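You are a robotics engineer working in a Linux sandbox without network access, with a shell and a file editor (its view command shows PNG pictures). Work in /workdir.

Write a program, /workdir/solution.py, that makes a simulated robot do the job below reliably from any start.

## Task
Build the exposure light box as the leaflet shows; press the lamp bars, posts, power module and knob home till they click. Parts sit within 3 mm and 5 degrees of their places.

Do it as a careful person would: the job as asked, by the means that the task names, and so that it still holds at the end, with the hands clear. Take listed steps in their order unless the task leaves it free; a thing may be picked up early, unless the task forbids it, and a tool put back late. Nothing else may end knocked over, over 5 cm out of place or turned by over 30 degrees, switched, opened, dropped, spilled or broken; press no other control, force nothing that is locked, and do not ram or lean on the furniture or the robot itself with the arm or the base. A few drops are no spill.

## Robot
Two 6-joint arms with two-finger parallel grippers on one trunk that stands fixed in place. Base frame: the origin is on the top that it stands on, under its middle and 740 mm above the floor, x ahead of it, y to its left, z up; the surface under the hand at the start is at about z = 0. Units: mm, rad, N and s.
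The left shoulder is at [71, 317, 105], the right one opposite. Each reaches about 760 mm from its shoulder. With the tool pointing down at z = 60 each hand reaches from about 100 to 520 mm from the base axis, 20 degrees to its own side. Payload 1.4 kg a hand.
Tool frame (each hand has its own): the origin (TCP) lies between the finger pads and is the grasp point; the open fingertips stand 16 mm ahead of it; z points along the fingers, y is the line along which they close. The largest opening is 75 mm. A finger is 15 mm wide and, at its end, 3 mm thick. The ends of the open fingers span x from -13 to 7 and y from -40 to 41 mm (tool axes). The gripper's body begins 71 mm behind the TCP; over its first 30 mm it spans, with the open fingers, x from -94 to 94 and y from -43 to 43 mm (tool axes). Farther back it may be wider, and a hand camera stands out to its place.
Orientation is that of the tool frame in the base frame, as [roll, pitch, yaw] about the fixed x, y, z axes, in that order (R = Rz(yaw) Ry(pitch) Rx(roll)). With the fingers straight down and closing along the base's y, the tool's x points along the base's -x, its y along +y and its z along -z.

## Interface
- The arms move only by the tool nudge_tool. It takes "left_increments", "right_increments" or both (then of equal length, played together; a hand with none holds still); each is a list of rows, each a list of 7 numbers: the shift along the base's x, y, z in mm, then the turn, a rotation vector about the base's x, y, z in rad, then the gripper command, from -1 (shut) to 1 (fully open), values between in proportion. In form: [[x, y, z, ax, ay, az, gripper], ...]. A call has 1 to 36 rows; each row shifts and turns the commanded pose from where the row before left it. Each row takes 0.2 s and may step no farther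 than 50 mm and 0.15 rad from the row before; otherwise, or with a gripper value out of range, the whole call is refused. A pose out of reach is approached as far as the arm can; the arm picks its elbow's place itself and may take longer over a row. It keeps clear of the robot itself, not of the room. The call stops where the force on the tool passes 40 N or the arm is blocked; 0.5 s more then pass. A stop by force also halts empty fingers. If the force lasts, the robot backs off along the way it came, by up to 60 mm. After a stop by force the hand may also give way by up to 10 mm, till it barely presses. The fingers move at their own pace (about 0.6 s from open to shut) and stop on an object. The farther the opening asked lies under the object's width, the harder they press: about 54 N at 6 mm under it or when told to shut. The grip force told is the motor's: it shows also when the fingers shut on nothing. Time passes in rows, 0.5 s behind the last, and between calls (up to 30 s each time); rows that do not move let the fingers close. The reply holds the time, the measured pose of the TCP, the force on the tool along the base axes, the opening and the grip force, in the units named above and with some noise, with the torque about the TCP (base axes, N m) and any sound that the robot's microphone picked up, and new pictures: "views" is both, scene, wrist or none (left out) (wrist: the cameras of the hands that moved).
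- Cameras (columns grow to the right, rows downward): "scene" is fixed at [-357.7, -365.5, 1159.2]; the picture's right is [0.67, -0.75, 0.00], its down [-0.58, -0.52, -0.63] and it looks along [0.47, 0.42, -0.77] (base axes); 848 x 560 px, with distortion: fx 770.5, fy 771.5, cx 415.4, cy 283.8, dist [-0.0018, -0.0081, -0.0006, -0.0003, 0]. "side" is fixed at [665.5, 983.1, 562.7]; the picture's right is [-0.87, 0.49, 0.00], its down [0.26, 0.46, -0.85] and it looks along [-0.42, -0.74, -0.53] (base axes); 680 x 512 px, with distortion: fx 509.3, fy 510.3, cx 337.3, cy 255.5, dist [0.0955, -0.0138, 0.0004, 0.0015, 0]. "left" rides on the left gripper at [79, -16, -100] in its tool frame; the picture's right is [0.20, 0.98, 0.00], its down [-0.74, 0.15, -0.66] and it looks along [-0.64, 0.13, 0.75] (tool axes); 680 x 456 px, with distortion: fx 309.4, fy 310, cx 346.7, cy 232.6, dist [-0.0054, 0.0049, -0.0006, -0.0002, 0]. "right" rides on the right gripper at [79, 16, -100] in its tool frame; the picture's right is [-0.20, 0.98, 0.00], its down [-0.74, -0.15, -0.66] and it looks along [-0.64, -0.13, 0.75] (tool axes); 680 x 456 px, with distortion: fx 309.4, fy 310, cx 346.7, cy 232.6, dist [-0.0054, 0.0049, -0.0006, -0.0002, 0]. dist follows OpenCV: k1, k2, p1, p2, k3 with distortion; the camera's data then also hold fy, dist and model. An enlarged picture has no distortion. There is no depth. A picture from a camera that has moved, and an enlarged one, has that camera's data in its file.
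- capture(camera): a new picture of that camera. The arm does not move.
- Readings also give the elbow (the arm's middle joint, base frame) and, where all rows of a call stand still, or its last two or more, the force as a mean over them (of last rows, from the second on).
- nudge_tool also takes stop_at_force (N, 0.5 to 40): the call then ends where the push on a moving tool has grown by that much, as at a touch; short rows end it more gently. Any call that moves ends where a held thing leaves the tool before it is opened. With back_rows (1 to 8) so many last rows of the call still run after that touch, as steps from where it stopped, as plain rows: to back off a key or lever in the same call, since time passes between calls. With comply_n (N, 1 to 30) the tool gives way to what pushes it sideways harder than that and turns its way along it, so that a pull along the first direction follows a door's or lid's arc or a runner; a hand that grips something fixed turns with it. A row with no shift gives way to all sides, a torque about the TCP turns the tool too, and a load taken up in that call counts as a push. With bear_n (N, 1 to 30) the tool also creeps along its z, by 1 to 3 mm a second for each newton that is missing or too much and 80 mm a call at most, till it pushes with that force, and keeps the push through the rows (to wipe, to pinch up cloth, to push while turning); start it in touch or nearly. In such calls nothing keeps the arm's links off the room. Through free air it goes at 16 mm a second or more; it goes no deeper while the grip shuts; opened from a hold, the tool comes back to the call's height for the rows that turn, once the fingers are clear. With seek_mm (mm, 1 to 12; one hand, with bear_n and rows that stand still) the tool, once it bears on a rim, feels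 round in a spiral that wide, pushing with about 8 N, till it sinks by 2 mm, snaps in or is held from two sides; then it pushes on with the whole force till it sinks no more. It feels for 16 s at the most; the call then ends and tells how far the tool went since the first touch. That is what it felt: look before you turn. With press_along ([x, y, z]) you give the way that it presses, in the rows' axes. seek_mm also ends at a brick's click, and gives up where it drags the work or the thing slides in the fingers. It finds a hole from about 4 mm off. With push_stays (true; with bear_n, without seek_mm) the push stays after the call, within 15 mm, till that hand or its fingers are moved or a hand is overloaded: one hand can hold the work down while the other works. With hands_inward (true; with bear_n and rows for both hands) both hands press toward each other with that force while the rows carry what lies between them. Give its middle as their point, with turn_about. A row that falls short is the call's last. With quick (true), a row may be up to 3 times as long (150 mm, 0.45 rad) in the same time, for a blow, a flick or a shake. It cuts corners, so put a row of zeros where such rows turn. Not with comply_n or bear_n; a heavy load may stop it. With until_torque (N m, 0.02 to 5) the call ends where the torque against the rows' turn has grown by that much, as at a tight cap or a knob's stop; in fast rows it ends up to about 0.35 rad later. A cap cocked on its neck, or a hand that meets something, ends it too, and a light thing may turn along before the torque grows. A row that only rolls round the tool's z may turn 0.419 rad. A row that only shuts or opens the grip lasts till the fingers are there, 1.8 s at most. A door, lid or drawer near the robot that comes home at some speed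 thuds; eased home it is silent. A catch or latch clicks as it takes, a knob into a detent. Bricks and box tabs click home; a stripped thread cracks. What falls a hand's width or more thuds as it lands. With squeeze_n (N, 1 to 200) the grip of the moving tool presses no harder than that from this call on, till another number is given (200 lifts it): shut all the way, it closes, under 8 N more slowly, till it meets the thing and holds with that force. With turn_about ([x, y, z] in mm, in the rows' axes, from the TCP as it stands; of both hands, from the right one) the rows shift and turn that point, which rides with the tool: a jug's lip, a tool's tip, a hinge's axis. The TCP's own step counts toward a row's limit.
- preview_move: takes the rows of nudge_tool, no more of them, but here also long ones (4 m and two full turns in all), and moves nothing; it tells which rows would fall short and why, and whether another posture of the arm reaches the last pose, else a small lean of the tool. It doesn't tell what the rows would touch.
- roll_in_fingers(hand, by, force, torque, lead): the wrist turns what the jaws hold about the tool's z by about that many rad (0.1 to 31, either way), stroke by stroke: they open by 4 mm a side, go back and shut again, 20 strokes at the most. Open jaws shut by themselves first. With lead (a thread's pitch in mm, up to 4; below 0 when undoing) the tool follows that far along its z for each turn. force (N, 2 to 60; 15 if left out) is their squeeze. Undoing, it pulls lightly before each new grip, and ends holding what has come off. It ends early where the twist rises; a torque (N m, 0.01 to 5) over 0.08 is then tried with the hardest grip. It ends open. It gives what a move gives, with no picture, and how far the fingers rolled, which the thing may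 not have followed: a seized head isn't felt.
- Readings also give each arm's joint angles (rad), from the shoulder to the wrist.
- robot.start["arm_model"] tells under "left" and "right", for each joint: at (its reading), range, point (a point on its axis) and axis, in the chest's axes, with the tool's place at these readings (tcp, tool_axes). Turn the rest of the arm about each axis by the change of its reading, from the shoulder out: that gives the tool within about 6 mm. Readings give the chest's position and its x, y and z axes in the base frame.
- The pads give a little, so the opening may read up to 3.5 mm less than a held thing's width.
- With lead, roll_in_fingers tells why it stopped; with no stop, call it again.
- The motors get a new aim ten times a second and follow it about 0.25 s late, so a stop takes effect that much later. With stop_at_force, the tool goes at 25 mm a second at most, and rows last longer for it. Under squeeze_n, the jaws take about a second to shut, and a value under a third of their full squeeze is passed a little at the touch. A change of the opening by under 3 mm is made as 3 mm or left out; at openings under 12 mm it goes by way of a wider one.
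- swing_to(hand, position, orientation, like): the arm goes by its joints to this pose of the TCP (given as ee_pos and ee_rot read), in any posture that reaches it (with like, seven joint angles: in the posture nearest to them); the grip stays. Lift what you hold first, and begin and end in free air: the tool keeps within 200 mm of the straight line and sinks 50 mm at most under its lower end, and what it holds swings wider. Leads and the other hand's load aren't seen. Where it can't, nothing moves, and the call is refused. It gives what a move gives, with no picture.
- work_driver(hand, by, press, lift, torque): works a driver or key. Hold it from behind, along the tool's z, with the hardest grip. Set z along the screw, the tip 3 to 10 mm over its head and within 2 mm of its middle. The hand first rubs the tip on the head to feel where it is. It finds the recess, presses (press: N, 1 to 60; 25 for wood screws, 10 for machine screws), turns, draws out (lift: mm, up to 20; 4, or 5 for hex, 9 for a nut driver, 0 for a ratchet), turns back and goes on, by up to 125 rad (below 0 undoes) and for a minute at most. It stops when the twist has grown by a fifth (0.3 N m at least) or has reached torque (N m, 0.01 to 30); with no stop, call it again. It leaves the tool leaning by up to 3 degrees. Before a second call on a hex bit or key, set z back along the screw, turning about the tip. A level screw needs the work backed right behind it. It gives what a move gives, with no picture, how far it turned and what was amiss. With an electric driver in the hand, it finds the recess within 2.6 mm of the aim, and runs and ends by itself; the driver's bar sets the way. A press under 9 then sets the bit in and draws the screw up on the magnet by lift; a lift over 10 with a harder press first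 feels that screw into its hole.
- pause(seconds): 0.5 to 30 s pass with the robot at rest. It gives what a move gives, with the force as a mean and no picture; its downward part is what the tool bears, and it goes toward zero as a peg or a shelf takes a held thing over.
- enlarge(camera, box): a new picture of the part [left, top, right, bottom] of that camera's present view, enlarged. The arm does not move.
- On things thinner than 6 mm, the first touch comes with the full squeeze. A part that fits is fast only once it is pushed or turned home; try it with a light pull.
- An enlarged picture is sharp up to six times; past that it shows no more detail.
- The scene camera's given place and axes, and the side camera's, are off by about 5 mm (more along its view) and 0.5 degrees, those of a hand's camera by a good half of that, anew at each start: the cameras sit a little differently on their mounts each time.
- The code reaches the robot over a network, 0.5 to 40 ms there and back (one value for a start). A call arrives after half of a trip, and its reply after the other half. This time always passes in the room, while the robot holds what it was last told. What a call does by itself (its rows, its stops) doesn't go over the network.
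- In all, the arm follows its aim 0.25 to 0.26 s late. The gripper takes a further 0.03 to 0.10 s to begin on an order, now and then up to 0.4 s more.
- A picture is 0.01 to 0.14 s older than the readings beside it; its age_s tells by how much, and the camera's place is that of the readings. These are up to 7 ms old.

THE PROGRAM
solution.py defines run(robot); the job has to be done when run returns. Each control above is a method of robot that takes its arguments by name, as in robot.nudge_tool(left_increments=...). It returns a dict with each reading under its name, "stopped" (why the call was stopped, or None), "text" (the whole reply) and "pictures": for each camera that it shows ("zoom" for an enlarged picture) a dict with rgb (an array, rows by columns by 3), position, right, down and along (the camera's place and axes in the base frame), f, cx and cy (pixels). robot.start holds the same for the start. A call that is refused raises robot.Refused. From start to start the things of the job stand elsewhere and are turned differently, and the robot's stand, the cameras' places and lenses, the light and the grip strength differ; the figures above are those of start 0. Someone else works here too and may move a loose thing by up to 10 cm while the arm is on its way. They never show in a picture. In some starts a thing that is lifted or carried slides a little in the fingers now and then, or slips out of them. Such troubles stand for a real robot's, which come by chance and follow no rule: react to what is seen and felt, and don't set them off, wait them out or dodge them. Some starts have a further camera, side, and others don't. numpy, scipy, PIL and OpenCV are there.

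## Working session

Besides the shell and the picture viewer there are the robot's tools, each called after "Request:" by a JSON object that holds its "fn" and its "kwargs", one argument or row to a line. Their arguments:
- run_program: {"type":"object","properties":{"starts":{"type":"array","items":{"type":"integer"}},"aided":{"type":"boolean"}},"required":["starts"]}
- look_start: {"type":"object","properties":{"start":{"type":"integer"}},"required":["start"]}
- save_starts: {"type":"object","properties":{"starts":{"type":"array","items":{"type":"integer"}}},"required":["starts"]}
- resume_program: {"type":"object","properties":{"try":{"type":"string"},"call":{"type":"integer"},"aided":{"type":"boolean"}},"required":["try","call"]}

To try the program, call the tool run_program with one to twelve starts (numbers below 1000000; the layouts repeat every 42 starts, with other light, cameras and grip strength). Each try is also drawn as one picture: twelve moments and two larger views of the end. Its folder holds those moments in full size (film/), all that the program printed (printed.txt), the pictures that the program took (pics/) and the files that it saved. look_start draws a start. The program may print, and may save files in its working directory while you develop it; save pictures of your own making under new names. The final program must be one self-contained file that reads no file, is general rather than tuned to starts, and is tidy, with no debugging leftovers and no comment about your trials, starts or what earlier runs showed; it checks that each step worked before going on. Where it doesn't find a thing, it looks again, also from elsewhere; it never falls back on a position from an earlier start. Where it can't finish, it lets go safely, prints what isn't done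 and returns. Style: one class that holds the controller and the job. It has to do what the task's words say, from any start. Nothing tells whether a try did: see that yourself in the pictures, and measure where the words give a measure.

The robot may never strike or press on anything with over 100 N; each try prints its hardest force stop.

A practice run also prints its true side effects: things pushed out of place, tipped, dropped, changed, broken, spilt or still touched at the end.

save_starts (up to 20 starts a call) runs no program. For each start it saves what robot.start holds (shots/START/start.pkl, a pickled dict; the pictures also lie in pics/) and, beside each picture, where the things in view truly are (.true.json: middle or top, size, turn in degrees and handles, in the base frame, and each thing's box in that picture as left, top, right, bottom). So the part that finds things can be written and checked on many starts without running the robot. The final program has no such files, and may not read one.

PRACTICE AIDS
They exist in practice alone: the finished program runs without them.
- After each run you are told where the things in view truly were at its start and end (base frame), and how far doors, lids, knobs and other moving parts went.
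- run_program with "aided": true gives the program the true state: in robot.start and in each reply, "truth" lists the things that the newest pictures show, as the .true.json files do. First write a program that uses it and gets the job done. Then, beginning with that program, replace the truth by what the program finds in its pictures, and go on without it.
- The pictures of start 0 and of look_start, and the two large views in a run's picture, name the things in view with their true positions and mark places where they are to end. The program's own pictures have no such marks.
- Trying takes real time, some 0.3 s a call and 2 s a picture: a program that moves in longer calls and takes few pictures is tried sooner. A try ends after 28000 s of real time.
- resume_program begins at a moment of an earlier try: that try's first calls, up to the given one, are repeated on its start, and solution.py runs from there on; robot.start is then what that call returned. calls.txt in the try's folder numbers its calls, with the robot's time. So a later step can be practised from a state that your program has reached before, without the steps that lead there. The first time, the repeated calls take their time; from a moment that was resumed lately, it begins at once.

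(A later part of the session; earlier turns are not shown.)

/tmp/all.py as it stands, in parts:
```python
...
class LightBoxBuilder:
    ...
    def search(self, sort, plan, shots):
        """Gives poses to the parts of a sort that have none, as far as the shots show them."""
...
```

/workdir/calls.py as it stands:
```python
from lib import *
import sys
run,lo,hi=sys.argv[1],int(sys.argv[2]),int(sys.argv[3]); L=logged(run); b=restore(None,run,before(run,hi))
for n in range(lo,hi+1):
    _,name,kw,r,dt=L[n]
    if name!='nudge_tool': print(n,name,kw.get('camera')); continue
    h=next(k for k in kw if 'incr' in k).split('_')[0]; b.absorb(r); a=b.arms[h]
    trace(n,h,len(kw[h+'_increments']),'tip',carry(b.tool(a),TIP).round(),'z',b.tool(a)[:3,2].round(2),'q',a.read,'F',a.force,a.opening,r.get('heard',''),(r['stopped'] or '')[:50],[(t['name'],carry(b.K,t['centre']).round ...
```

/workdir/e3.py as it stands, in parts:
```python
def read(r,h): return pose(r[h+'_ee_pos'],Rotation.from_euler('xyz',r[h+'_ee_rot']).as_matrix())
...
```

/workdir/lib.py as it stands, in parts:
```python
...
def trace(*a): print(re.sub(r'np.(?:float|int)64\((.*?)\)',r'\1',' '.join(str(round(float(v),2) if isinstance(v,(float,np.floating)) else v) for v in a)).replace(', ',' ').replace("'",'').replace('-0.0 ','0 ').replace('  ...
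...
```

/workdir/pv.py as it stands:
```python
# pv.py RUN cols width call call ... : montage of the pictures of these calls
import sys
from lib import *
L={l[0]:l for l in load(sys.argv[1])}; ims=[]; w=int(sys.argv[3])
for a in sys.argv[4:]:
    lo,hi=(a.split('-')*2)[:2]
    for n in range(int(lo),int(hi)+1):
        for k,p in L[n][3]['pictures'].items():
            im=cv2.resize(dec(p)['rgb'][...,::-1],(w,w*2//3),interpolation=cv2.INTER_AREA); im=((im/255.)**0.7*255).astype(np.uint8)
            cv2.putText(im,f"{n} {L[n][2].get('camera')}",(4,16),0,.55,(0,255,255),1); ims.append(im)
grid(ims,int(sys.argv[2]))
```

Request:
{"fn": "run_program", "kwargs": {
  "starts": [111,108,109,84,85,95],
  "aided": true
}}

```text
start 111: the program ran to its end; ended at 1333 s after 1034 calls; force stops 0; side effects: none; picture: runs/036_start111/film.png
truly, at the start (base frame, mm): short wall middle [248.0, 553.0, 41.0], turned -93.0 degrees; short wall middle [282.0, 551.0, 41.0], turned -93.0 degrees; long wall middle [316.0, 550.0, 41.0], turned -93.0 degrees; long wall middle [350.0, 548.0, 41.0], turned -93.0 degrees; glass top middle [502.0, 612.0, 17.0], turned 5.0 degrees; pressure lid middle [459.0, -3.0, 28.0], turned -93.0 degrees; lamp bar middle [170.0, -106.0, 14.0], turned 123.0 degrees; lamp bar middle [269.0, 12.0, 17.0], turned -93.0 degrees; lamp bar middle [518.0, -135.0, 17.0], turned -178.0 degrees; lamp bar middle [356.0, 7.0, 17.0], turned -93.0 degrees; corner post middle [250.0, -133.0, 52.0], turned -93.0 degrees; corner post middle [305.0, -135.0, 52.0], turned -93.0 degrees; corner post middle [360.0, -138.0, 52.0], turned -93.0 degrees; corner post middle [415.0, -141.0, 52.0], turned -93.0 degrees; power module middle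 [138.0, 111.0, 12.0], turned -95.0 degrees; timer knob middle [248.0, 193.0, 19.0], turned -93.0 degrees
truly, at the end (base frame, mm): short wall middle [451.0, 359.0, 63.0], turned 177.0 degrees; short wall middle [441.0, 149.0, 63.0], turned 177.0 degrees; long wall middle [527.0, 250.0, 63.0], turned 87.0 degrees; long wall middle [366.0, 258.0, 63.0], turned 87.0 degrees; glass top middle [447.0, 254.0, 101.0], turned -93.0 degrees; pressure lid middle [447.0, 253.0, 118.0], turned -92.0 degrees; lamp bar middle [428.0, 254.0, 36.0], turned 88.0 degrees; lamp bar middle [500.0, 251.0, 36.0], turned 87.0 degrees; lamp bar middle [392.0, 256.0, 36.0], turned 87.0 degrees; lamp bar middle [464.0, 253.0, 36.0], turned 87.0 degrees; corner post middle [531.0, 355.0, 62.0], turned -3.0 degrees; corner post middle [521.0, 145.0, 62.0], turned -3.0 degrees; corner post middle [371.0, 362.0, 62.0], turned -3.0 degrees; corner post middle [361.0, 152.0, 62.0], turned -3.0 degrees; power module middle [329.0, 314.0, 38.0], turned -93.0 degrees; timer knob middle [323.0, 189.0, 44.0], turned -127.0 degrees
The light box is built.

start 108: the program ran to its end; ended at 1207 s after 979 calls; force stops 0; side effects: none; picture: runs/036_start108/film.png
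truly, at the start (base frame, mm): short wall middle [224.0, -4.0, 41.0], turned -83.0 degrees; short wall middle [258.0, 0.0, 41.0], turned -83.0 degrees; long wall middle [292.0, 4.0, 41.0], turned -83.0 degrees; long wall middle [326.0, 8.0, 41.0], turned -83.0 degrees; glass top middle [443.0, 22.0, 17.0], turned -83.0 degrees; pressure lid middle [525.0, -517.0, 28.0], turned -83.0 degrees; lamp bar middle [120.0, -562.0, 8.0], turned -167.0 degrees; lamp bar middle [335.0, -535.0, 17.0], turned -83.0 degrees; lamp bar middle [378.0, -529.0, 17.0], turned -83.0 degrees; lamp bar middle [422.0, -524.0, 17.0], turned -83.0 degrees; corner post middle [341.0, -680.0, 52.0], turned -83.0 degrees; corner post middle [395.0, -673.0, 52.0], turned -83.0 degrees; corner post middle [450.0, -667.0, 52.0], turned -83.0 degrees; corner post middle [505.0, -660.0, 52.0], turned -83.0 degrees; power module middle [118.0, -148.0, 12.0], turned -95.0 degrees; timer knob middle [185.0, -470.0, 10.0], turned 93.0 degrees
truly, at the end (base frame, mm): short wall middle [456.0, -162.0, 63.0], turned -173.0 degrees; short wall middle [482.0, -371.0, 63.0], turned -173.0 degrees; long wall middle [549.0, -257.0, 63.0], turned -83.0 degrees; long wall middle [390.0, -275.0, 63.0], turned 97.0 degrees; glass top middle [470.0, -267.0, 101.0], turned -83.0 degrees; pressure lid middle [470.0, -266.0, 118.0], turned -83.0 degrees; lamp bar middle [523.0, -260.0, 36.0], turned -83.0 degrees; lamp bar middle [487.0, -264.0, 36.0], turned -83.0 degrees; lamp bar middle [452.0, -269.0, 36.0], turned -83.0 degrees; lamp bar middle [416.0, -273.0, 36.0], turned 97.0 degrees; corner post middle [536.0, -153.0, 62.0], turned 7.0 degrees; corner post middle [562.0, -361.0, 62.0], turned 7.0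 degrees; corner post middle [378.0, -172.0, 62.0], turned 7.0 degrees; corner post middle [403.0, -380.0, 62.0], turned 7.0 degrees; power module middle [344.0, -226.0, 38.0], turned 97.0 degrees; timer knob middle [359.0, -350.0, 44.0], turned -165.0 degrees
The light box is built.

start 109: the program ran to its end; ended at 1312 s after 1096 calls; force stops 0; side effects: none; picture: runs/036_start109/film.png
truly, at the start (base frame, mm): short wall middle [522.0, 569.0, 41.0], turned -123.0 degrees; short wall middle [551.0, 551.0, 41.0], turned -123.0 degrees; long wall middle [579.0, 532.0, 41.0], turned -123.0 degrees; long wall middle [608.0, 513.0, 41.0], turned -123.0 degrees; glass top middle [706.0, 448.0, 17.0], turned -123.0 degrees; pressure lid middle [421.0, -16.0, 28.0], turned -123.0 degrees; lamp bar middle [162.0, 92.0, 15.0], turned -82.0 degrees; lamp bar middle [264.0, 93.0, 17.0], turned -123.0 degrees; lamp bar middle [301.0, 69.0, 17.0], turned -123.0 degrees; lamp bar middle [141.0, -104.0, 8.0], turned 138.0 degrees; corner post middle [175.0, -22.0, 52.0], turned -123.0 degrees; corner post middle [221.0, -52.0, 52.0], turned -123.0 degrees; corner post middle [267.0, -82.0, 52.0], turned -123.0 degrees; corner post middle [312.0, -113.0, 52.0], turned -123.0 degrees; power module middle [395.0, 583.0, 12.0], turned -111.0 degrees; timer knob middle [339.0, 259.0, 19.0], turned -123.0 degrees
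truly, at the end (base frame, mm): short wall middle [600.0, 291.0, 63.0], turned 145.0 degrees; short wall middle [479.0, 120.0, 63.0], turned 145.0 degrees; long wall middle [605.0, 159.0, 63.0], turned -125.0 degrees; long wall middle [474.0, 251.0, 63.0], turned -125.0 degrees; glass top middle [541.0, 205.0, 101.0], turned -125.0 degrees; pressure lid middle [540.0, 206.0, 118.0], turned -125.0 degrees; lamp bar middle [525.0, 215.0, 36.0], turned -126.0 degrees; lamp bar middle [584.0, 174.0, 36.0], turned 55.0 degrees; lamp bar middle [554.0, 195.0, 36.0], turned 54.0 degrees; lamp bar middle [496.0, 236.0, 36.0], turned 55.0 degrees; corner post middle [666.0, 245.0, 62.0], turned -36.0 degrees; corner post middle [544.0, 73.0, 62.0], turned -126.0 degrees; corner post middle [535.0, 337.0, 62.0], turned -126.0 degrees; corner post middle [414.0, 166.0, 62.0], turned -126.0 degrees; power module middle [474.0, 319.0, 38.0], turned -125.0 degrees; timer knob middle [401.0, 217.0, 44.0], turned -143.0 degrees
Mishap: the long wall sticks on its way down
The light box is built.

start 84: the program ran to its end; ended at 4572 s after 1961 calls; force stops 0; side effects: none; picture: runs/036_start84/film.png
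truly, at the start (base frame, mm): short wall middle [350.0, 527.0, 41.0], turned -103.0 degrees; short wall middle [383.0, 519.0, 41.0], turned -103.0 degrees; long wall middle [416.0, 512.0, 41.0], turned -103.0 degrees; long wall middle [449.0, 504.0, 41.0], turned -103.0 degrees; glass top middle [564.0, 477.0, 17.0], turned -103.0 degrees; pressure lid middle [458.0, -57.0, 28.0], turned -103.0 degrees; lamp bar middle [132.0, -9.0, 8.0], turned 121.0 degrees; lamp bar middle [273.0, -10.0, 17.0], turned -103.0 degrees; lamp bar middle [316.0, -19.0, 17.0], turned -103.0 degrees; lamp bar middle [273.0, -234.0, 13.0], turned 9.0 degrees; corner post middle [229.0, -148.0, 52.0], turned -103.0 degrees; corner post middle [283.0, -161.0, 52.0], turned -103.0 degrees; corner post middle [336.0, -173.0, 52.0], turned -103.0 degrees; corner post middle [390.0, -185.0, 52.0], turned -103.0 degrees; power module middle [313.0, 294.0, 21.0], turned -103.0 degrees; timer knob middle [153.0, 132.0, 10.0], turned 31.0 degrees
truly, at the end (base frame, mm): short wall middle [350.0, 527.0, 41.0], turned -103.0 degrees; short wall middle [383.0, 519.0, 41.0], turned -103.0 degrees; long wall middle [562.0, 182.0, 36.0], turned -103.0 degrees; long wall middle [447.0, 503.0, 41.0], turned -103.0 degrees; glass top middle [564.0, 478.0, 17.0], turned -103.0 degrees; pressure lid middle [458.0, -57.0, 28.0], turned -103.0 degrees; lamp bar middle [452.0, 192.0, 36.0], turned -138.0 degrees; lamp bar middle [428.0, 219.0, 36.0], turned 42.0 degrees; lamp bar middle [404.0, 246.0, 36.0], turned 41.0 degrees; lamp bar middle [380.0, 273.0, 36.0], turned 41.0 degrees; corner post middle [548.0, 242.0, 62.0], turned -49.0 degrees; corner post middle [390.0, 103.0, 62.0], turned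 -48.0 degrees; corner post middle [442.0, 362.0, 62.0], turned -49.0 degrees; corner post middle [284.0, 223.0, 62.0], turned -49.0 degrees; power module middle [378.0, 359.0, 38.0], turned 41.0 degrees; timer knob middle [284.0, 276.0, 44.0], turned 97.0 degrees
Mishap: the timer knob is not where it was
Mishap: the long wall sticks on its way down
Mishap: the long wall sticks on its way down
Mishap: the long wall did not go home
Mishap: the long wall is not where it was
Mishap: the long wall did not go home
Mishap: a long wall was not found
Mishap: no arm could take a long wall as it lay
Mishap: the fingers missed the long wall
Mishap: the fingers missed the long wall
Mishap: a long wall was not found
Mishap: a long wall was not found
Mishap: no arm could take a long wall as it lay
Not fitted: long wall, long wall, short wall, short wall, glass top, pressure lid

start 85: the program ran to its end; ended at 1387 s after 1068 calls; force stops 0; side effects: none; picture: runs/036_start85/film.png
truly, at the start (base frame, mm): short wall middle [320.0, 577.0, 41.0], turned -102.0 degrees; short wall middle [353.0, 570.0, 41.0], turned -102.0 degrees; long wall middle [386.0, 563.0, 41.0], turned -102.0 degrees; long wall middle [419.0, 557.0, 41.0], turned -102.0 degrees; glass top middle [583.0, 587.0, 17.0], turned 174.0 degrees; pressure lid middle [441.0, -5.0, 28.0], turned -102.0 degrees; lamp bar middle [145.0, -52.0, 13.0], turned -81.0 degrees; lamp bar middle [255.0, 39.0, 17.0], turned -102.0 degrees; lamp bar middle [330.0, -161.0, 17.0], turned -9.0 degrees; lamp bar middle [341.0, 21.0, 17.0], turned -102.0 degrees; corner post middle [214.0, -100.0, 52.0], turned -102.0 degrees; corner post middle [268.0, -112.0, 52.0], turned -102.0 degrees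; corner post middle [322.0, -123.0, 52.0], turned -102.0 degrees; corner post middle [376.0, -134.0, 52.0], turned -102.0 degrees; power module middle [288.0, 344.0, 21.0], turned -102.0 degrees; timer knob middle [283.0, 465.0, 19.0], turned 56.0 degrees
truly, at the end (base frame, mm): short wall middle [489.0, 354.0, 63.0], turned 168.0 degrees; short wall middle [446.0, 148.0, 63.0], turned 168.0 degrees; long wall middle [547.0, 234.0, 63.0], turned -102.0 degrees; long wall middle [390.0, 267.0, 63.0], turned -102.0 degrees; glass top middle [468.0, 251.0, 101.0], turned 78.0 degrees; pressure lid middle [467.0, 250.0, 118.0], turned -102.0 degrees; lamp bar middle [451.0, 254.0, 36.0], turned -102.0 degrees; lamp bar middle [521.0, 239.0, 36.0], turned -101.0 degrees; lamp bar middle [415.0, 261.0, 36.0], turned 78.0 degrees; lamp bar middle [486.0, 247.0, 36.0], turned -102.0 degrees; corner post middle [568.0, 337.0, 62.0], turned -12.0 degrees; corner post middle [525.0, 131.0, 62.0], turned -12.0 degrees; corner post middle [411.0, 369.0, 62.0], turned -101.0 degrees; corner post middle [368.0, 164.0, 62.0], turned -12.0 degrees; power module middle [362.0, 329.0, 38.0], turned -102.0 degrees; timer knob middle [336.0, 206.0, 44.0], turned -46.0 degrees
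The light box is built.

start 95: the program ran to its end; ended at 1251 s after 1023 calls; force stops 0; side effects: none; picture: runs/036_start95/film.png
truly, at the start (base frame, mm): short wall middle [550.0, 560.0, 41.0], turned -127.0 degrees; short wall middle [577.0, 539.0, 41.0], turned -127.0 degrees; long wall middle [604.0, 519.0, 41.0], turned -127.0 degrees; long wall middle [631.0, 498.0, 41.0], turned -127.0 degrees; glass top middle [801.0, 444.0, 17.0], turned 50.0 degrees; pressure lid middle [409.0, -17.0, 28.0], turned -127.0 degrees; lamp bar middle [225.0, 129.0, 17.0], turned -127.0 degrees; lamp bar middle [106.0, -78.0, 13.0], turned 1.0 degrees; lamp bar middle [295.0, 76.0, 17.0], turned -127.0 degrees; lamp bar middle [100.0, 153.0, 8.0], turned 20.0 degrees; corner post middle [163.0, -6.0, 52.0], turned -127.0 degrees; corner post middle [207.0, -40.0, 52.0], turned -127.0 degrees; corner post middle [250.0, -73.0, 52.0], turned -127.0 degrees; corner post middle [294.0, -106.0, 52.0], turned -127.0 degrees; power module middle [339.0, 545.0, 12.0], turned 68.0 degrees; timer knob middle [346.0, 263.0, 19.0], turned -127.0 degrees
truly, at the end (base frame, mm): short wall middle [607.0, 285.0, 63.0], turned 143.0 degrees; short wall middle [481.0, 117.0, 63.0], turned 143.0 degrees; long wall middle [607.0, 152.0, 63.0], turned -127.0 degrees; long wall middle [480.0, 249.0, 63.0], turned -127.0 degrees; glass top middle [543.0, 201.0, 101.0], turned 53.0 degrees; pressure lid middle [543.0, 201.0, 118.0], turned -127.0 degrees; lamp bar middle [586.0, 168.0, 36.0], turned 52.0 degrees; lamp bar middle [500.0, 233.0, 36.0], turned -127.0 degrees; lamp bar middle [558.0, 190.0, 36.0], turned 53.0 degrees; lamp bar middle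 [529.0, 212.0, 36.0], turned -127.0 degrees; corner post middle [671.0, 236.0, 62.0], turned -38.0 degrees; corner post middle [543.0, 69.0, 62.0], turned -128.0 degrees; corner post middle [543.0, 333.0, 62.0], turned -128.0 degrees; corner post middle [416.0, 166.0, 62.0], turned -128.0 degrees; power module middle [481.0, 317.0, 38.0], turned 53.0 degrees; timer knob middle [405.0, 218.0, 44.0], turned -131.0 degrees
The light box is built.
```

```bash
cd /workdir; grep -n "long wall" runs/036_start84/trace.txt | head -3 | cut -c1-200; awk '/plan long wall/{f=1} f' runs/036_start84/trace.txt | grep -v "CP$" | head -48 | cut -c1-330
```

```text
285:[653 t979] plan long wall 9.37 [(left [-290.0 -144.0 11.0] 10 17.6 [0 0 0]) (left [0.0 80.0 94.0] 19 20.7 7.5)]
286:[657 t987] inspect long wall [95] 0.89 0.76 [(side 232 0.93 [-0.3 -0.1 0.1]) (left 185 0.84 [-0.6 -0.7 0.3]) (scene 26 0.88 [-0.1 0.2 -0.1])] moved [0.5 0 0 0.1 0 -0.0] true ([0.7 0 -0.4] 0 0)
288:[657 t987] plan long wall 9.36 [(left [-290.0 -144.0 11.0] 10 17.5 [0 0 0]) (left [0.0 80.0 94.0] 19 20.7 7.5)]
[653 t979] plan long wall 9.37 [(left [-290.0 -144.0 11.0] 10 17.6 [0 0 0]) (left [0.0 80.0 94.0] 19 20.7 7.5)]
[657 t987] inspect long wall [95] 0.89 0.76 [(side 232 0.93 [-0.3 -0.1 0.1]) (left 185 0.84 [-0.6 -0.7 0.3]) (scene 26 0.88 [-0.1 0.2 -0.1])] moved [0.5 0 0 0.1 0 -0.0] true ([0.7 0 -0.4] 0 0)
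[657 t987] plan long wall 9.36 [(left [-290.0 -144.0 11.0] 10 17.5 [0 0 0]) (left [0.0 80.0 94.0] 19 20.7 7.5)]
[666 t994] sight 0.91 0.7 [(side 182 0.94 [-0.3 0 0.1]) (left 153 0.88 [0.0 -1.0 0.6]) (right 51 0.93 [0.0 0 -0.1]) (scene 27 0.84 [-0.1 0.1 -0.0])] reg [(scene [-0.6 0.2 -0.3] 92) (side [0 0.1 -0.1] 27) (left [0.0 0 0.0] 0) (right [-1.9 -0.5 -0.0] 79)] moved [0.5 -0.2 -0.4 0 0 -0.0] sd [0.5 0.3 0.4 0.1 0.2 0.1] true ([1.2 -0.1 
[668 t999] at grasp [-0.78  0.05  1.46]
[669 t1001] shut 3.3 [-0.1 -1.2 0.8 0.1 0.5 0.0]
[676 t1005] hold 3.3 [0.87] 0.91 [(side 160 0.93 [-0.2 -0.1 0.1]) (left 98 0.77 [-0.2 0.2 0.6]) (scene 27 0.95 [-0.1 0.1 0.0]) (right 4 0.78 [0.1 0 -0.5])] reg [(scene [-0.3 0 0.1] 40) (side [-0.3 0.1 0.1] 147) (left [0.0 0 0.0] 0) (right [0.1 -0.2 0.5] 28)] moved [0.6 0.1 -1.1 0.3 -0.5 0.2] sd [0.6 0.3 0.4 0.1 0.2 0.1] true ([0
[676 t1005] plan long wall 8.53 [(left [0.0 80.0 94.0] 19 21.6 7.5)]
[684 t1020] hold 3.3 [0.9] 0.25 [(right 190 0.86 [0.0 0 0.1]) (side 140 0.89 [0 0 0.0]) (scene 143 0.96 [0.0 0 -0.0]) (left 108 0.89 [0 0.1 -0.1])] reg [(scene [-0.2 0.2 0.4] 215) (side [0.3 0.2 0.0] 150) (left [1.3 0.4 0.5] 137) (right [0.1 -0.4 -1.0] 235)] moved [-0.4 -0.6 -0.1 0.3 -0.2 -0.0] sd [0.3 0.1 0.2 0.1 0.1 0.1] true 
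[691 t1025] hold 3.3 [0.92] 0.31 [(right 195 0.94 [0.0 -0.1 0.1]) (side 135 0.87 [0 0 -0.0]) (scene 157 0.95 [0.0 0 -0.0]) (left 103 0.9 [0.0 0.1 -0.1])] reg [(scene [-0.1 0.2 0.5] 283) (side [0 0.2 0.2] 189) (left [-1.2 0.9 0.8] 138) (right [0.1 -0.2 -1.1] 192)] moved [2.9 -0.7 -0.1 0 -0.2 -0.3] sd [0.3 0.1 0.2 0.1 0.1 0.1] tru
[698 t1030] hold 3.3 [0.91] 0.24 [(right 189 0.94 [0.0 -0.1 0.0]) (side 132 0.88 [0 0 -0.0]) (scene 156 0.96 [0.0 0 0.0]) (left 104 0.85 [0.0 0.2 -0.1])] reg [(scene [-0.1 0.2 0.5] 300) (side [0 0.2 0.2] 198) (left [-1.5 0.7 0.6] 146) (right [0.2 -0.1 -1.1] 199)] moved [0.3 0.2 0.2 0.1 -0.1 0.1] sd [0.3 0.1 0.2 0.1 0.1 0.1] true
[700 t1036] land 0 [-1.1 0.1 -0.9 0.4 0.3 -0.0] 0.46 [ 1.4 -1.   1.8]
[705 t1036] hold 3.3 [0.89] 0.3 [(right 190 0.92 [0.0 -0.1 0.1]) (side 127 0.91 [0 0 -0.0]) (scene 143 0.97 [0.0 0 -0.1]) (left 102 0.73 [0.0 0.2 -0.1])] reg [(scene [-0.1 0.1 0.6] 304) (side [-0.4 0.2 0.4] 212) (left [-1.0 0.3 0.3] 151) (right [0.2 -0.2 -1.2] 203)] moved [-0.5 0.3 0.4 0 0 -0.0] sd [0.3 0.1 0.2 0.1 0.1 0.1] true
[705 t1036]   seen [-1.6 0.4 -0.6 0.3 0.2 -0.0] 0.2
[713 t1043] hold 3.3 [0.9] 0.3 [(right 195 0.93 [0 0 0.1]) (side 132 0.9 [0 0 -0.0]) (scene 163 0.95 [0.0 0 -0.1]) (left 104 0.75 [0.0 0.2 -0.1])] reg [(scene [-0.1 0.2 0.6] 283) (side [-0.2 0.2 0.3] 191) (left [-1.3 0.8 0.9] 151) (right [0.1 -0.2 -1.1] 204)] moved [0.3 -0.3 -0.6 0 0 0.0] sd [0.3 0.1 0.2 0.1 0.1 0.1] true ([0.9 
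[715 t1049] land 1 [-0.6 0 -4.3 0.2 0.1 -0.0] 4.12 [ 0.2  0.  -0.1]
[720 t1050] hold 3.3 [0.92] 0.33 [(right 185 0.9 [0.0 0 0.1]) (side 123 0.89 [0 0 -0.0]) (scene 139 0.98 [0.0 0 0.0]) (left 102 0.94 [0.0 0.2 -0.2])] reg [(scene [-0.1 0.1 0.5] 309) (side [-0.1 0.2 0.2] 222) (left [-1.3 0.3 0.3] 146) (right [0.1 -0.2 -1.2] 195)] moved [0.0 0.4 0.6 0 0 -0.1] sd [0.3 0.1 0.2 0.1 0.1 0.1] true ([0.
[720 t1050]   seen [-0.5 0.4 -3.8 0.2 0.1 -0.1] 3.59
[728 t1056] hold 3.3 [0.91] 0.32 [(right 193 0.94 [0.0 -0.1 0.0]) (side 131 0.88 [0 0 -0.0]) (scene 155 0.94 [0.0 0 -0.0]) (left 104 0.83 [0.0 0.2 -0.1])] reg [(scene [-0.2 0.2 0.5] 287) (side [0.1 0.2 0.2] 195) (left [-1.4 0.6 0.6] 135) (right [0.2 -0.1 -1.0] 197)] moved [0.2 -0.2 -0.4 0.1 -0.2 0.1] sd [0.3 0.1 0.2 0.1 0.1 0.1]
[730 t1062] land 2 [-0.4 0.2 -2.2 0.5 0.3 -0.4] 1.62 [ 0.1 -1.8  2.2]
[735 t1063] hold 3.3 [0.89] 0.32 [(right 189 0.9 [0 -0.1 0.1]) (side 126 0.91 [0 0 -0.0]) (scene 137 0.98 [0.0 0 -0.0]) (left 99 0.76 [0.0 0.2 -0.1])] reg [(scene [-0.1 0.1 0.6] 301) (side [-0.5 0.2 0.4] 215) (left [-1.1 0 0.6] 136) (right [0.2 -0.1 -1.1] 198)] moved [-0.4 0.5 0.2 0 0 -0.0] sd [0.3 0.1 0.2 0.1 0.1 0.1] true ([0.
[735 t1063]   seen [-0.7 0.7 -2.0 0.5 0.3 -0.4] 1.36
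[743 t1069] hold 3.3 [0.9] 0.34 [(side 131 0.89 [0 0 -0.0]) (right 192 0.91 [0 -0.1 0.1]) (scene 153 0.95 [0.0 0 -0.1]) (left 102 0.85 [0.0 0.2 -0.1])] reg [(scene [-0.1 0.1 0.6] 299) (side [-0.3 0.2 0.3] 198) (left [-1.1 0.3 0.6] 133) (right [0.1 -0.2 -1.2] 201)] moved [0.1 -0.2 -0.1 0.1 -0.1 -0.0] sd [0.3 0.1 0.2 0.1 0.1 0.1] 
[745 t1074] land 3 [0.0 1.1 -6.4 0.4 0.2 -0.1] 5.99 [ 0.5 -0.1  1. ]
[750 t1075] hold 3.3 [0.93] 0.32 [(right 180 0.92 [0.0 0 0.1]) (side 121 0.88 [0 0 -0.0]) (scene 135 0.98 [0.0 0 0.0]) (left 102 0.93 [0.1 0.2 -0.2])] reg [(scene [-0.1 0.1 0.5] 315) (side [-0.3 0.2 0.3] 220) (left [-0.6 0.2 0.6] 142) (right [0.0 -0.2 -1.3] 188)] moved [-0.5 0 0 -0.2 0 0.1] sd [0.3 0.1 0.2 0.1 0.1 0.1] true ([0.
[750 t1075]   seen [-0.5 1.1 -6.4 0.2 0.2 -0.1] 5.97
[751 t1080] lowered [-0.3 1.9 52.8 14.4 0.1 0.0] [-3.3  0.5  5.6] 3.3
[753 t1084] lowered [-0.6 6.9 30.4 13.1 0.3 0.3] [-1.9  0.3  7. ] 4.2
[754 t1085] MISHAP RuntimeError(the long wall sticks on its way down)
[759 t1091] box scene 372.79 [-0.3 0.3 0 0.0 0 -0.0]
[760 t1091] box side 334.84 [0.1 0.1 0 0.0 0 -0.0]
[760 t1091] plan long wall 8.61 [(left [0.0 80.0 94.0] 19 21.2 7.5)]
[767 t1105] hold 3.3 [0.28 0.27 0.86] 0.14 [(right 218 0.82 [0 0.1 -0.0]) (side 110 0.86 [0.0 0 -0.0]) (scene 127 0.91 [0.0 0 -0.1]) (left 95 0.9 [0.0 -0.1 0.3])] reg [(scene [-0.3 0.3 0.4] 205) (side [0.4 0.2 0.0] 132) (left [0.2 0.8 0.6] 263) (right [0.3 2.3 0.2] 157)] moved [1.0 -7.6 18.9 0 -1.1 -0.3] sd [0.3 0.1 0.2 0.1 0.1 
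[774 t1111] hold 3.3 [0.89] 0.31 [(right 176 0.86 [0 0.1 -0.0]) (side 104 0.89 [0 0 0.0]) (scene 127 0.94 [0.0 0 0.0]) (left 93 0.89 [0.0 -0.1 0.0])] reg [(scene [-0.2 0.2 0.5] 285) (side [-0.1 0.2 0.3] 200) (left [-1.5 0.4 0.2] 305) (right [0.2 2.4 0.1] 117)] moved [2.0 0.3 0.3 0 -0.1 -0.2] sd [0.3 0.1 0.2 0.1 0.1 0.1] true ([0
[781 t1117] hold 3.3 [0.9] 0.27 [(right 184 0.88 [0 0.1 -0.0]) (side 107 0.9 [0 0 -0.0]) (scene 129 0.95 [0.0 0 0.0]) (left 93 0.86 [0.0 -0.1 -0.0])] reg [(scene [-0.1 0.2 0.6] 265) (side [-0.1 0.2 0.2] 180) (left [-1.9 0.6 0.2] 305) (right [0.2 2.4 0.1] 133)] moved [0.4 -0.2 0 0 -0.1 -0.1] sd [0.3 0.1 0.2 0.1 0.1 0.0] true ([0.
[783 t1122] land 0 [0.2 1.1 -6.6 0.1 0 0.1] 6.56 [-1.4  0.7 -1.5]
[788 t1123] hold 3.3 [0.88] 0.35 [(right 163 0.85 [0 0.1 0.1]) (side 93 0.89 [0 0 -0.0]) (scene 120 0.95 [0.0 0 -0.1]) (left 93 0.87 [0.0 -0.1 -0.1])] reg [(scene [-0.1 0.2 0.5] 305) (side [-0.3 0.2 0.3] 212) (left [-1.9 0.5 0.3] 315) (right [-0.1 2.3 -0.3] 123)] moved [0.1 0.1 0.2 0 -0.2 -0.1] sd [0.3 0.1 0.2 0.1 0.1 0.1] true 
[788 t1123]   seen [0.3 1.2 -6.3 0.2 -0.1 -0.0] 6.07
[789 t1128] lowered [0.7 1.6 51.8 13.5 0 -0.3] [-3.1  0.3  4.8] 3.3
[791 t1132] lowered [0.7 6.3 25.3 11.7 0.1 -0.3] [-1.2  0.8  5.5] 4.2
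[792 t1133] MISHAP RuntimeError(the long wall sticks on its way down)
[797 t1139] box scene 325.31 [-1.1 0.6 0 0.0 0 0.1]
[798 t1139] box side 267.56 [1.4 -0.4 0 0 0 -0.1]
[798 t1139] plan long wall 8.74 [(left [0.0 80.0 94.0] 20 5.2 7.5)]
[805 t1153] hold 3.3 [0.26 0.28 0.64] 0.43 [(side 160 0.91 [-0.7 -1.1 -1.8]) (right 150 0.35 [0.8 -3.2 0.9]) (scene 98 0.43 [0.6 2.1 1.2]) (left 88 0.89 [-0.6 0.1 0.9])] reg [(scene [1.1 1.2 -0.1] -206) (side [-1.7 4.7 -3.4] -116) (left [3.7 -0.8 5.9] -379) (right [2.2 3.1 -3.4] -342)] moved [7.1 -7.0 17.9 0.6 -16.8 -6.4] sd [1.
[812 t1160] hold 3.3 [0.87] 0.61 [(side 119 0.92 [0 0 0.0]) (left 89 0.81 [0.6 0.6 -0.9]) (scene 64 0.93 [0 0.1 0.1]) (right 64 0.82 [-0.5 -1.1 0.4])] reg [(scene [1.6 1.9 -0.2] -400) (side [-1.5 0 -3.7] -278) (left [6.1 2.1 3.1] -444) (right [0.0 -2.4 0.6] -54)] moved [-1.1 -1.3 3.8 -0.1 -2.2 -0.3] sd [1.1 0.8 1.0 0.1 0.3 0.1] 
[819 t1166] hold 3.3 [0.86] 0.54 [(side 116 0.9 [0 0 -0.0]) (left 88 0.83 [0.4 0.4 -0.3]) (scene 49 0.9 [0.1 0.1 0.0]) (right 60 0.84 [-0.5 -1.0 0.2])] reg [(scene [1.7 1.8 0.0] -379) (side [-1.8 0.9 -3.6] -278) (left [13.5 -6.8 -2.0] -385) (right [0.2 -0.3 0.0] -54)] moved [-0.1 0 -0.1 -0.1 -0.1 -0.1] sd [1.1 0.8 1.0 0.1 0.3 0.
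[821 t1173] land 0 [-0.4 0 -5.6 -0.1 0.1 0.1] 5.46 [-0.3  0.  -1.2]
```

View /workdir/runs/036_start84/film.png

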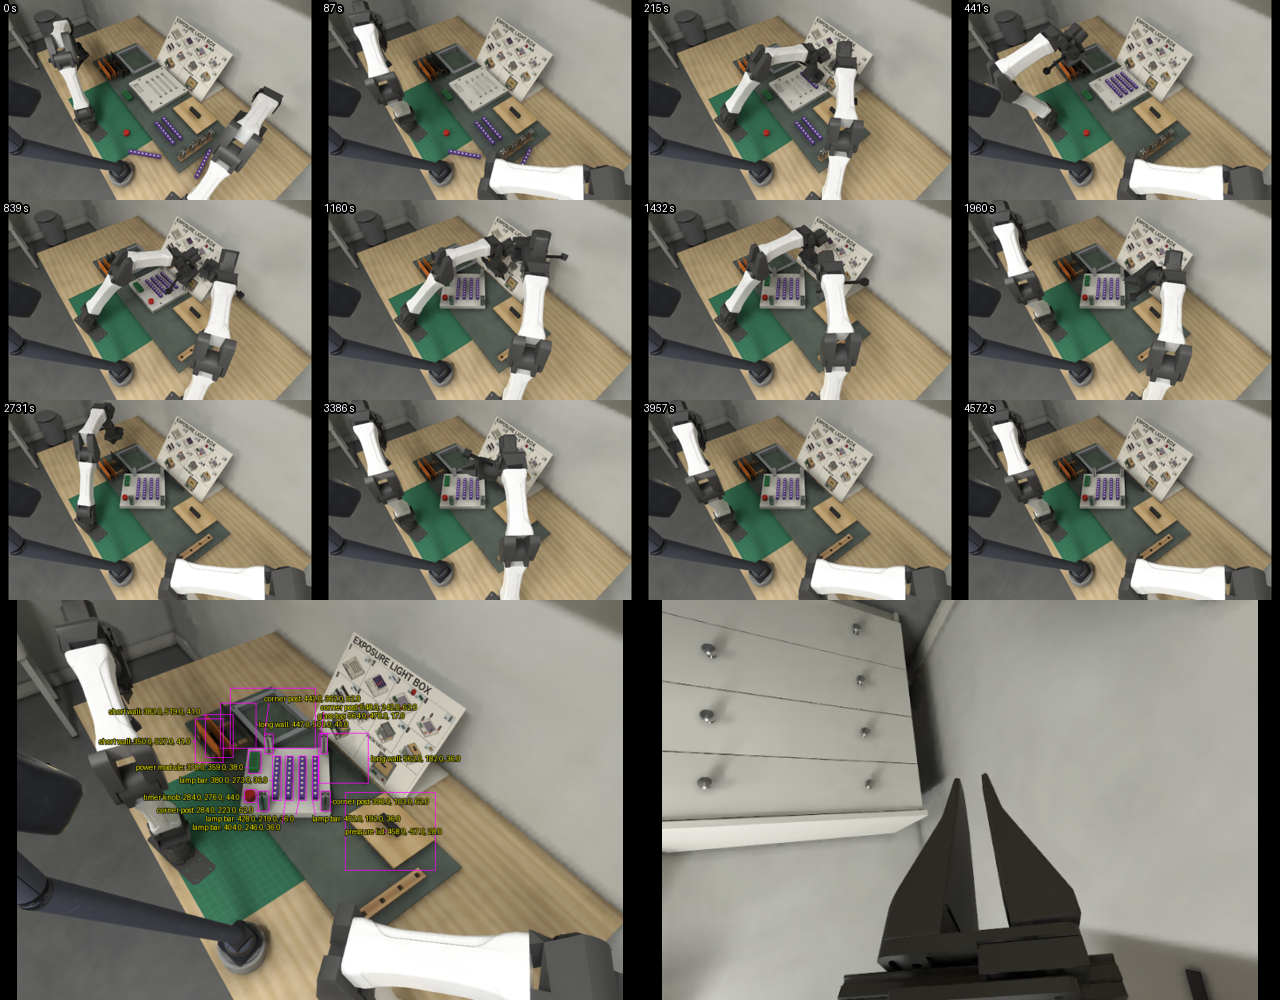

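```bash
cd /workdir && cat > t74.py <<'E'
import glob,re
for f in sorted(glob.glob('runs/0[23]*/trace.txt')):
    L=open(f).read().splitlines(); cur=None
    for l in L:
        m=re.search(r'plan (long|short) wall \S+ \[\((\w+) \[(\S+) (\S+) (\S+)\] (\d+) \S+ ([\d.]+)\)\]$',l)
        if m:
            cur=[f[5:-10],m[1],m[2],m[4],'lean',m[6],'tilt',round((float(m[7])-.5)/25*57.3)] if float(m[7])>0 else None
        elif cur and 'seen [' in l: seen=l.split('seen')[1]
        elif cur and 'lowered' in l:
            v=re.search(r'lowered \[(.*?)\] \[(.*?)\] (\S+)',l); a=v[1].split(); cur+=['|',a[1],a[2],a[3],'F',v[2].split()[2],'op',v[3]]
        elif cur and ('SEATED' in l or 'MISHAP' in l):
            print(*cur,'=>',l.split('] ',1)[1][:60] if 'MISHAP' in l else l.split('[')[2].split()[2]); cur=None
E
python3 t74.py
```

```text
020_start5 long left 80.0 lean 50 tilt 2 | -2.0 -1.0 -0.3 F -2.2 op 4.0 => 0
021_start1 long left 80.0 lean 32 tilt 13 => MISHAP the left arm was stopped: row 15 (row 15: joint 4 at 
021_start1 long left 80.0 lean 32 tilt 13 | -2.3 1.3 4.4 F 0.8 op 4.6 => -0.2
021_start14 long left 80.0 lean 21 tilt 7 | 1.1 0.1 0.1 F -1.2 op 3.8 => 0.1
023_start0 long left 80.0 lean 19 tilt 16 | 6.4 34.3 13.4 F 8.3 op 4.3 => 0.2
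023_start10 long left 80.0 lean 32 tilt 10 | 1.2 8.6 3.1 F 2.5 op 4.3 => -0.2
023_start11 long left 80.0 lean 61 tilt 10 | 2.2 5.6 2.6 F 0.9 op 4.1 => -0.1
023_start12 long left 80.0 lean 32 tilt 13 | 4.7 26.6 8.3 F 7.1 op 4.1 => 0
023_start13 long right 80.0 lean 33 tilt 13 | 4.5 12.3 7.6 F 2.1 op 5.9 => -0.3
025_start53 long left 80.0 lean 60 tilt 10 | 1.9 -0.5 2.0 F 1.4 op 4.0 => -0.2
025_start59 long left 80.0 lean 40 tilt 4 | -0.5 -0.4 -0.3 F 2.1 op 3.8 => -0.2
025_start64 long left 80.0 lean 40 tilt 7 | -0.4 -0.9 -0.1 F 3.5 op 3.9 => -0.1
026_start44 long left 80.0 lean 60 tilt 2 | 3.2 59.4 3.3 F 6.1 op 3.9 => -1.8
026_start58 long left 80.0 lean 30 tilt 7 | 0.3 -0.6 -0.1 F -0.2 op 4.0 => -0.2
026_start70 long left 80.0 lean 40 tilt 4 | -0.5 -0.1 0.2 F 2.2 op 4.0 => 0.1
027_start48 long right 80.0 lean 41 tilt 10 | 1.0 45.5 6.9 F 0.7 op 3.2 | 1.6 8.0 3.4 F 3.3 op 4.2 => -0.1
027_start49 long left 80.0 lean 32 tilt 10 | 1.7 46.3 7.0 F 5.1 op 3.2 | 1.7 9.3 2.9 F 5.8 op 4.1 => -0.1
027_start57 long left 80.0 lean 41 tilt 7 | 0.3 34.6 1.6 F -1.1 op 3.1 | -0.2 -0.4 -0.3 F 1.3 op 3.9 => 0
027_start60 long left 80.0 lean 31 tilt 10 | 1.3 44.7 6.1 F 3.9 op 3.3 | 0.6 -0.6 1.3 F -1. op 3.9 => 0
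027_start61 long left 80.0 lean 41 tilt 7 | 0.2 35.3 3.0 F -0.5 op 3.1 | 0 -0.5 0.2 F 3. op 3.7 => 0.2
027_start62 long left 80.0 lean 41 tilt 7 | -1.5 34.0 -0.7 F -0.2 op 3.3 | 0.5 -0.2 0.2 F 1.3 op 3.7 => -0.3
028_start44 long left 80.0 lean 60 tilt 4 => MISHAP RuntimeError(dropped)
028_start44 long left 80.0 lean 60 tilt 7 | -0.4 31.4 -0.2 F -1.1 op 3.3 | 0.4 -0.4 0.2 F 1.4 op 3.9 => 0.4
028_start56 long left 80.0 lean 21 tilt 7 => MISHAP RuntimeError(dropped)
028_start65 long left 80.0 lean 50 tilt 4 => MISHAP RuntimeError(dropped)
028_start66 long right 80.0 lean 14 tilt 10 => MISHAP RuntimeError(dropped)
028_start66 long right 80.0 lean 16 tilt 13 | 0.1 48.0 8.0 F 1.5 op 3.2 | 1.0 0.1 3.3 F -0.8 op 4.6 => -0.1
028_start70 long left 80.0 lean 40 tilt 4 => MISHAP RuntimeError(dropped)
028_start70 long left 80.0 lean 12 tilt 7 | 0.8 35.2 2.4 F -0.7 op 3.1 | -0.2 -0.8 -0.2 F 0.7 op 4.0 => 0
030_start67 long left 80.0 lean 61 tilt 10 => MISHAP RuntimeError("the left arm was stopped: row 1 (row 1:
030_start67 long left 80.0 lean 62 tilt 13 | 6.8 27.2 7.1 F -0.3 op 2.9 | 5.5 -0.1 4.8 F 1.4 op 3.6 => 0
030_start68 long left 80.0 lean 40 tilt 4 => MISHAP RuntimeError(the left arm was stopped: stopped in row
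030_start68 long left 80.0 lean 41 tilt 7 | 2.8 31.5 0.5 F -1. op 3.0 | 0 0.1 -0.2 F 2. op 3.5 => -0.2
030_start69 long left 80.0 lean 21 tilt 7 | 0.6 33.6 2.3 F -1.5 op 3.2 | -0.1 -0.4 -0.1 F 1.2 op 3.6 => 0
030_start71 long left 80.0 lean 21 tilt 7 | 0.8 34.9 2.6 F -0.5 op 3.4 | 0.3 -0.3 -0.3 F 1.1 op 3.8 => -0.1
030_start86 long left 80.0 lean 60 tilt 2 => MISHAP RuntimeError(dropped)
030_start88 long right 80.0 lean 30 tilt 2 | -0.6 32.3 -0.6 F 0.4 op 3.4 | -0.5 0.1 -0.4 F 3.4 op 3.7 => -0.1
030_start88 short left 0 lean 84 tilt 20 | 0.8 57.4 -0.4 F 0.7 op 58.1 | 0.3 32.3 3.2 F 8.7 op 58.5 => MISHAP RuntimeError(the short wall sticks on its way down)
030_start88 short left 0 lean 85 tilt 16 | 2.5 63.7 2.1 F 3.4 op 58.1 | 0.5 59.4 3.4 F 15.4 op 58.5 => MISHAP RuntimeError(the short wall sticks on its way down)
030_start88 short left 0 lean 83 tilt 20 | 1.1 65.3 1.2 F 2.2 op 58.1 | -0.6 59.8 3.3 F 15.8 op 58.5 => MISHAP RuntimeError(the short wall sticks on its way down)
032_start44 long left 80.0 lean 60 tilt 2 | -0.3 32.9 -0.2 F -0.6 op 3.3 | 0.6 0.6 0.2 F 0.5 op 3.9 => 0.1
032_start45 long left 80.0 lean 31 tilt 7 | 0.8 31.1 1.1 F -1.4 op 3.1 | 0.1 0.2 -0.1 F 1.4 op 3.8 => -0.1
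032_start49 long left 80.0 lean 32 tilt 10 | 1.9 47.1 8.4 F 6.1 op 3.2 | 3.6 12.3 4.8 F 3.9 op 4.4 => -0.1
035_start149 long left 80.0 lean 50 tilt 4 | -0.3 29.7 -0.5 F -0.3 op 3.2 | -0.1 -0.8 -0.1 F 0.6 op 3.8 => 0.1
035_start152 long left 80.0 lean 40 tilt 4 | 1.8 30.2 1.3 F -0.6 op 3.0 | -0.8 -0.4 0 F 0.9 op 4.1 => -0.4
035_start155 long left 80.0 lean 21 tilt 4 | -0.4 35.7 -0.3 F -0.8 op 3.2 | -0.7 -0.3 -0.4 F 1.6 op 3.8 => 0
035_start171 long left 80.0 lean 31 tilt 7 | 0.6 34.5 2.0 F -0.1 op 3.2 | 0.1 -0.3 0.1 F 0.7 op 4.0 => -0.1
036_start108 long right 80.0 lean 14 tilt 10 | 1.3 45.0 6.8 F 4.7 op 3.2 | 1.5 -0.8 2.1 F 2.5 op 4.0 => -0.2
036_start109 long left 80.0 lean 60 tilt 10 | 1.3 50.1 6.9 F 2.9 op 3.1 | 2.9 22.9 4.3 F 4.7 op 4.5 => MISHAP RuntimeError(the long wall sticks on its way down)
036_start109 long left 80.0 lean 61 tilt 10 | 0.3 36.4 2.8 F 0.8 op 3.1 | 0.4 -0.4 0.4 F 2.3 op 3.9 => -0.4
036_start111 long left 80.0 lean 31 tilt 7 | 0.9 41.1 4.1 F 1.3 op 3.1 | 0.2 1.2 0.2 F 1.3 op 3.8 => 0
036_start84 long left 80.0 lean 19 tilt 16 | 1.9 52.8 14.4 F 5.6 op 3.3 | 6.9 30.4 13.1 F 7. op 4.2 => MISHAP RuntimeError(the long wall sticks on its way down)
036_start84 long left 80.0 lean 19 tilt 16 | 1.6 51.8 13.5 F 4.8 op 3.3 | 6.3 25.3 11.7 F 5.5 op 4.2 => MISHAP RuntimeError(the long wall sticks on its way down)
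036_start84 long left 80.0 lean 20 tilt 16 | -3.3 32.9 9.9 F -0.9 op 3.3 | -2.7 -4.7 6.6 F -0.7 op 3.9 => 0.7
036_start84 long left 80.0 lean 20 tilt 16 | 14.5 32.6 14.7 F -1.7 op 3.0 | 6.9 -8.9 9.9 F -0.7 op 3.9 => 1.3
036_start85 long left 80.0 lean 33 tilt 13 | -2.7 51.8 9.2 F 5.6 op 3.2 | -3.5 -0.6 3.6 F 2.9 op 4.4 => -0.2
036_start95 long left 80.0 lean 61 tilt 10 | 2.2 48.5 5.7 F 4. op 3.1 | 1.8 -0.4 2.1 F 0.6 op 3.9 => 0.3
```

```bash
cd /workdir && python3 calls.py 036_start84 750 762 | cut -c1-250; python3 calls.py 036_start84 788 806 | cut -c1-250; python3 pv.py 036_start84 3 430 759 760 797 798 802 803; ls runs/030_start88 | head -20
```

```text
750 enlarge right
751 left 15 tip [ -1.  73. 122.] z [ 0.17  0.24 -0.96] q [-0.25  0.89 -1.07  1.52 -0.17  1.53] F [-3.3  0.5  5.6] 3.3   []
752 left 3 tip [ -1.  73. 122.] z [ 0.17  0.25 -0.95] q [-0.25  0.89 -1.06  1.51 -0.17  1.53] F [0.  0.2 5.1] 3.9   []
753 left 11 tip [-1. 79. 99.] z [ 0.16  0.22 -0.96] q [-0.25  0.93 -1.06  1.49 -0.17  1.52] F [-1.9  0.3  7. ] 4.2   []
754 left 4 tip [ -0.  79. 101.] z [ 0.16  0.23 -0.96] q [-0.26  0.92 -1.04  1.47 -0.17  1.52] F [0.  0.6 0.1] 4.2   []
755 left 3 tip [  0.  79. 101.] z [ 0.16  0.23 -0.96] q [-0.26  0.92 -1.04  1.48 -0.17  1.52] F [-0.4 -1.1  1.6] 3.3   []
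756 left 6 tip [  0.  78. 105.] z [ 0.15  0.24 -0.96] q [-0.26  0.89 -1.01  1.45 -0.15  1.52] F [ 6.8 -2.  -5.5] 3.3   []
757 left 4 tip [  1.  75. 170.] z [ 0.15  0.35 -0.92] q [-0.26  0.81 -1.09  1.5  -0.15  1.52] F [ 0.2  0.6 -0.6] 3.3   []
758 right 3 tip [180.  74. 298.] z [-0.85  0.32 -0.42] q [ 0.54  0.17 -0.1   0.36  0.39 -1.82] F [ 0.1  0.3 -0.2] 35.4   []
759 enlarge scene
760 enlarge side
761 left 34 tip [  0.  70. 151.] z [-0.17  0.31 -0.94] q [-0.2   0.79 -0.99  1.47  0.15 -1.56] F [ 1.6 -0.7  0.2] 3.3   []
762 right 12 tip [275. 200. 260.] z [-0.43  0.68 -0.6 ] q [ 0.41  0.58 -0.78  0.79 -0.07 -1.1 ] F [-1.1 -0.4 -0.4] 35.4   []
788 enlarge right
789 left 17 tip [ -2.  78. 101.] z [-0.19  0.23 -0.95] q [-0.21  0.91 -1.02  1.47  0.18 -1.56] F [-3.1  0.3  4.8] 3.3   []
790 left 3 tip [ -2.  78. 101.] z [-0.19  0.23 -0.95] q [-0.21  0.91 -1.03  1.47  0.18 -1.57] F [-2.3  0.4  3.4] 3.9   []
791 left 11 tip [-2. 83. 74.] z [-0.19  0.2  -0.96] q [-0.21  0.97 -1.02  1.45  0.18 -1.57] F [-1.2  0.8  5.5] 4.2   []
792 left 4 tip [-1. 83. 76.] z [-0.2   0.21 -0.96] q [-0.21  0.95 -0.99  1.42  0.18 -1.56] F [-1.4  0.4 -0.1] 4.2   []
793 left 3 tip [-1. 83. 76.] z [-0.2   0.21 -0.96] q [-0.21  0.94 -0.98  1.42  0.18 -1.56] F [ 1.9 -0.3  3.7] 3.3   []
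794 left 6 tip [-3. 83. 80.] z [-0.21  0.21 -0.95] q [-0.21  0.95 -1.02  1.44  0.2  -1.56] F [ 2.3 -1.5 -7.7] 3.3   []
795 left 4 tip [  0.  77. 110.] z [-0.22  0.24 -0.95] q [-0.22  0.9  -1.03  1.48  0.21 -1.57] F [ 9.3 -4.7 -7. ] 3.3   []
796 right 3 tip [275. 200. 260.] z [-0.43  0.68 -0.6 ] q [ 0.41  0.58 -0.78  0.79 -0.07 -1.1 ] F [-0.4 -0.1  0.2] 35.4   []
797 enlarge scene
798 enlarge side
799 left 34 tip [  1.  78. 166.] z [ 0.22  0.35 -0.91] q [-0.24  0.81 -1.09  1.5  -0.23  1.54] F [ 0.5  0.2 -1.2] 3.3 thud  []
800 right 11 tip [185.  98. 397.] z [-0.84  0.47 -0.28] q [ 0.54  0.24 -0.46  0.46  0.26 -1.65] F [ 0.9  0.5 -0.1] 35.4   []
801 left 1 tip [  1.  78. 166.] z [ 0.22  0.35 -0.91] q [-0.24  0.81 -1.08  1.5  -0.23  1.54] F [-0.5 -0.5 -0.1] 3.3   []
802 enlarge scene
803 enlarge side
804 capture left
805 enlarge right
806 left 7 tip [ -4.  82. 100.] z [-0.11  0.27 -0.96] q [-0.35  0.89 -0.92  1.37  0.13  1.43] F [ 0.5 -1.1  0.2] 3.3   []
calls.txt
film
film.png
log.pkl
pics
printed.txt
solution.py
state_1011.gz
state_103.gz
state_1047.gz
state_107.gz
state_1073.gz
state_1106.gz
state_1111.gz
state_1128.gz
state_1168.gz
state_1173.gz
state_1190.gz
state_1195.gz
state_1217.gz
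```

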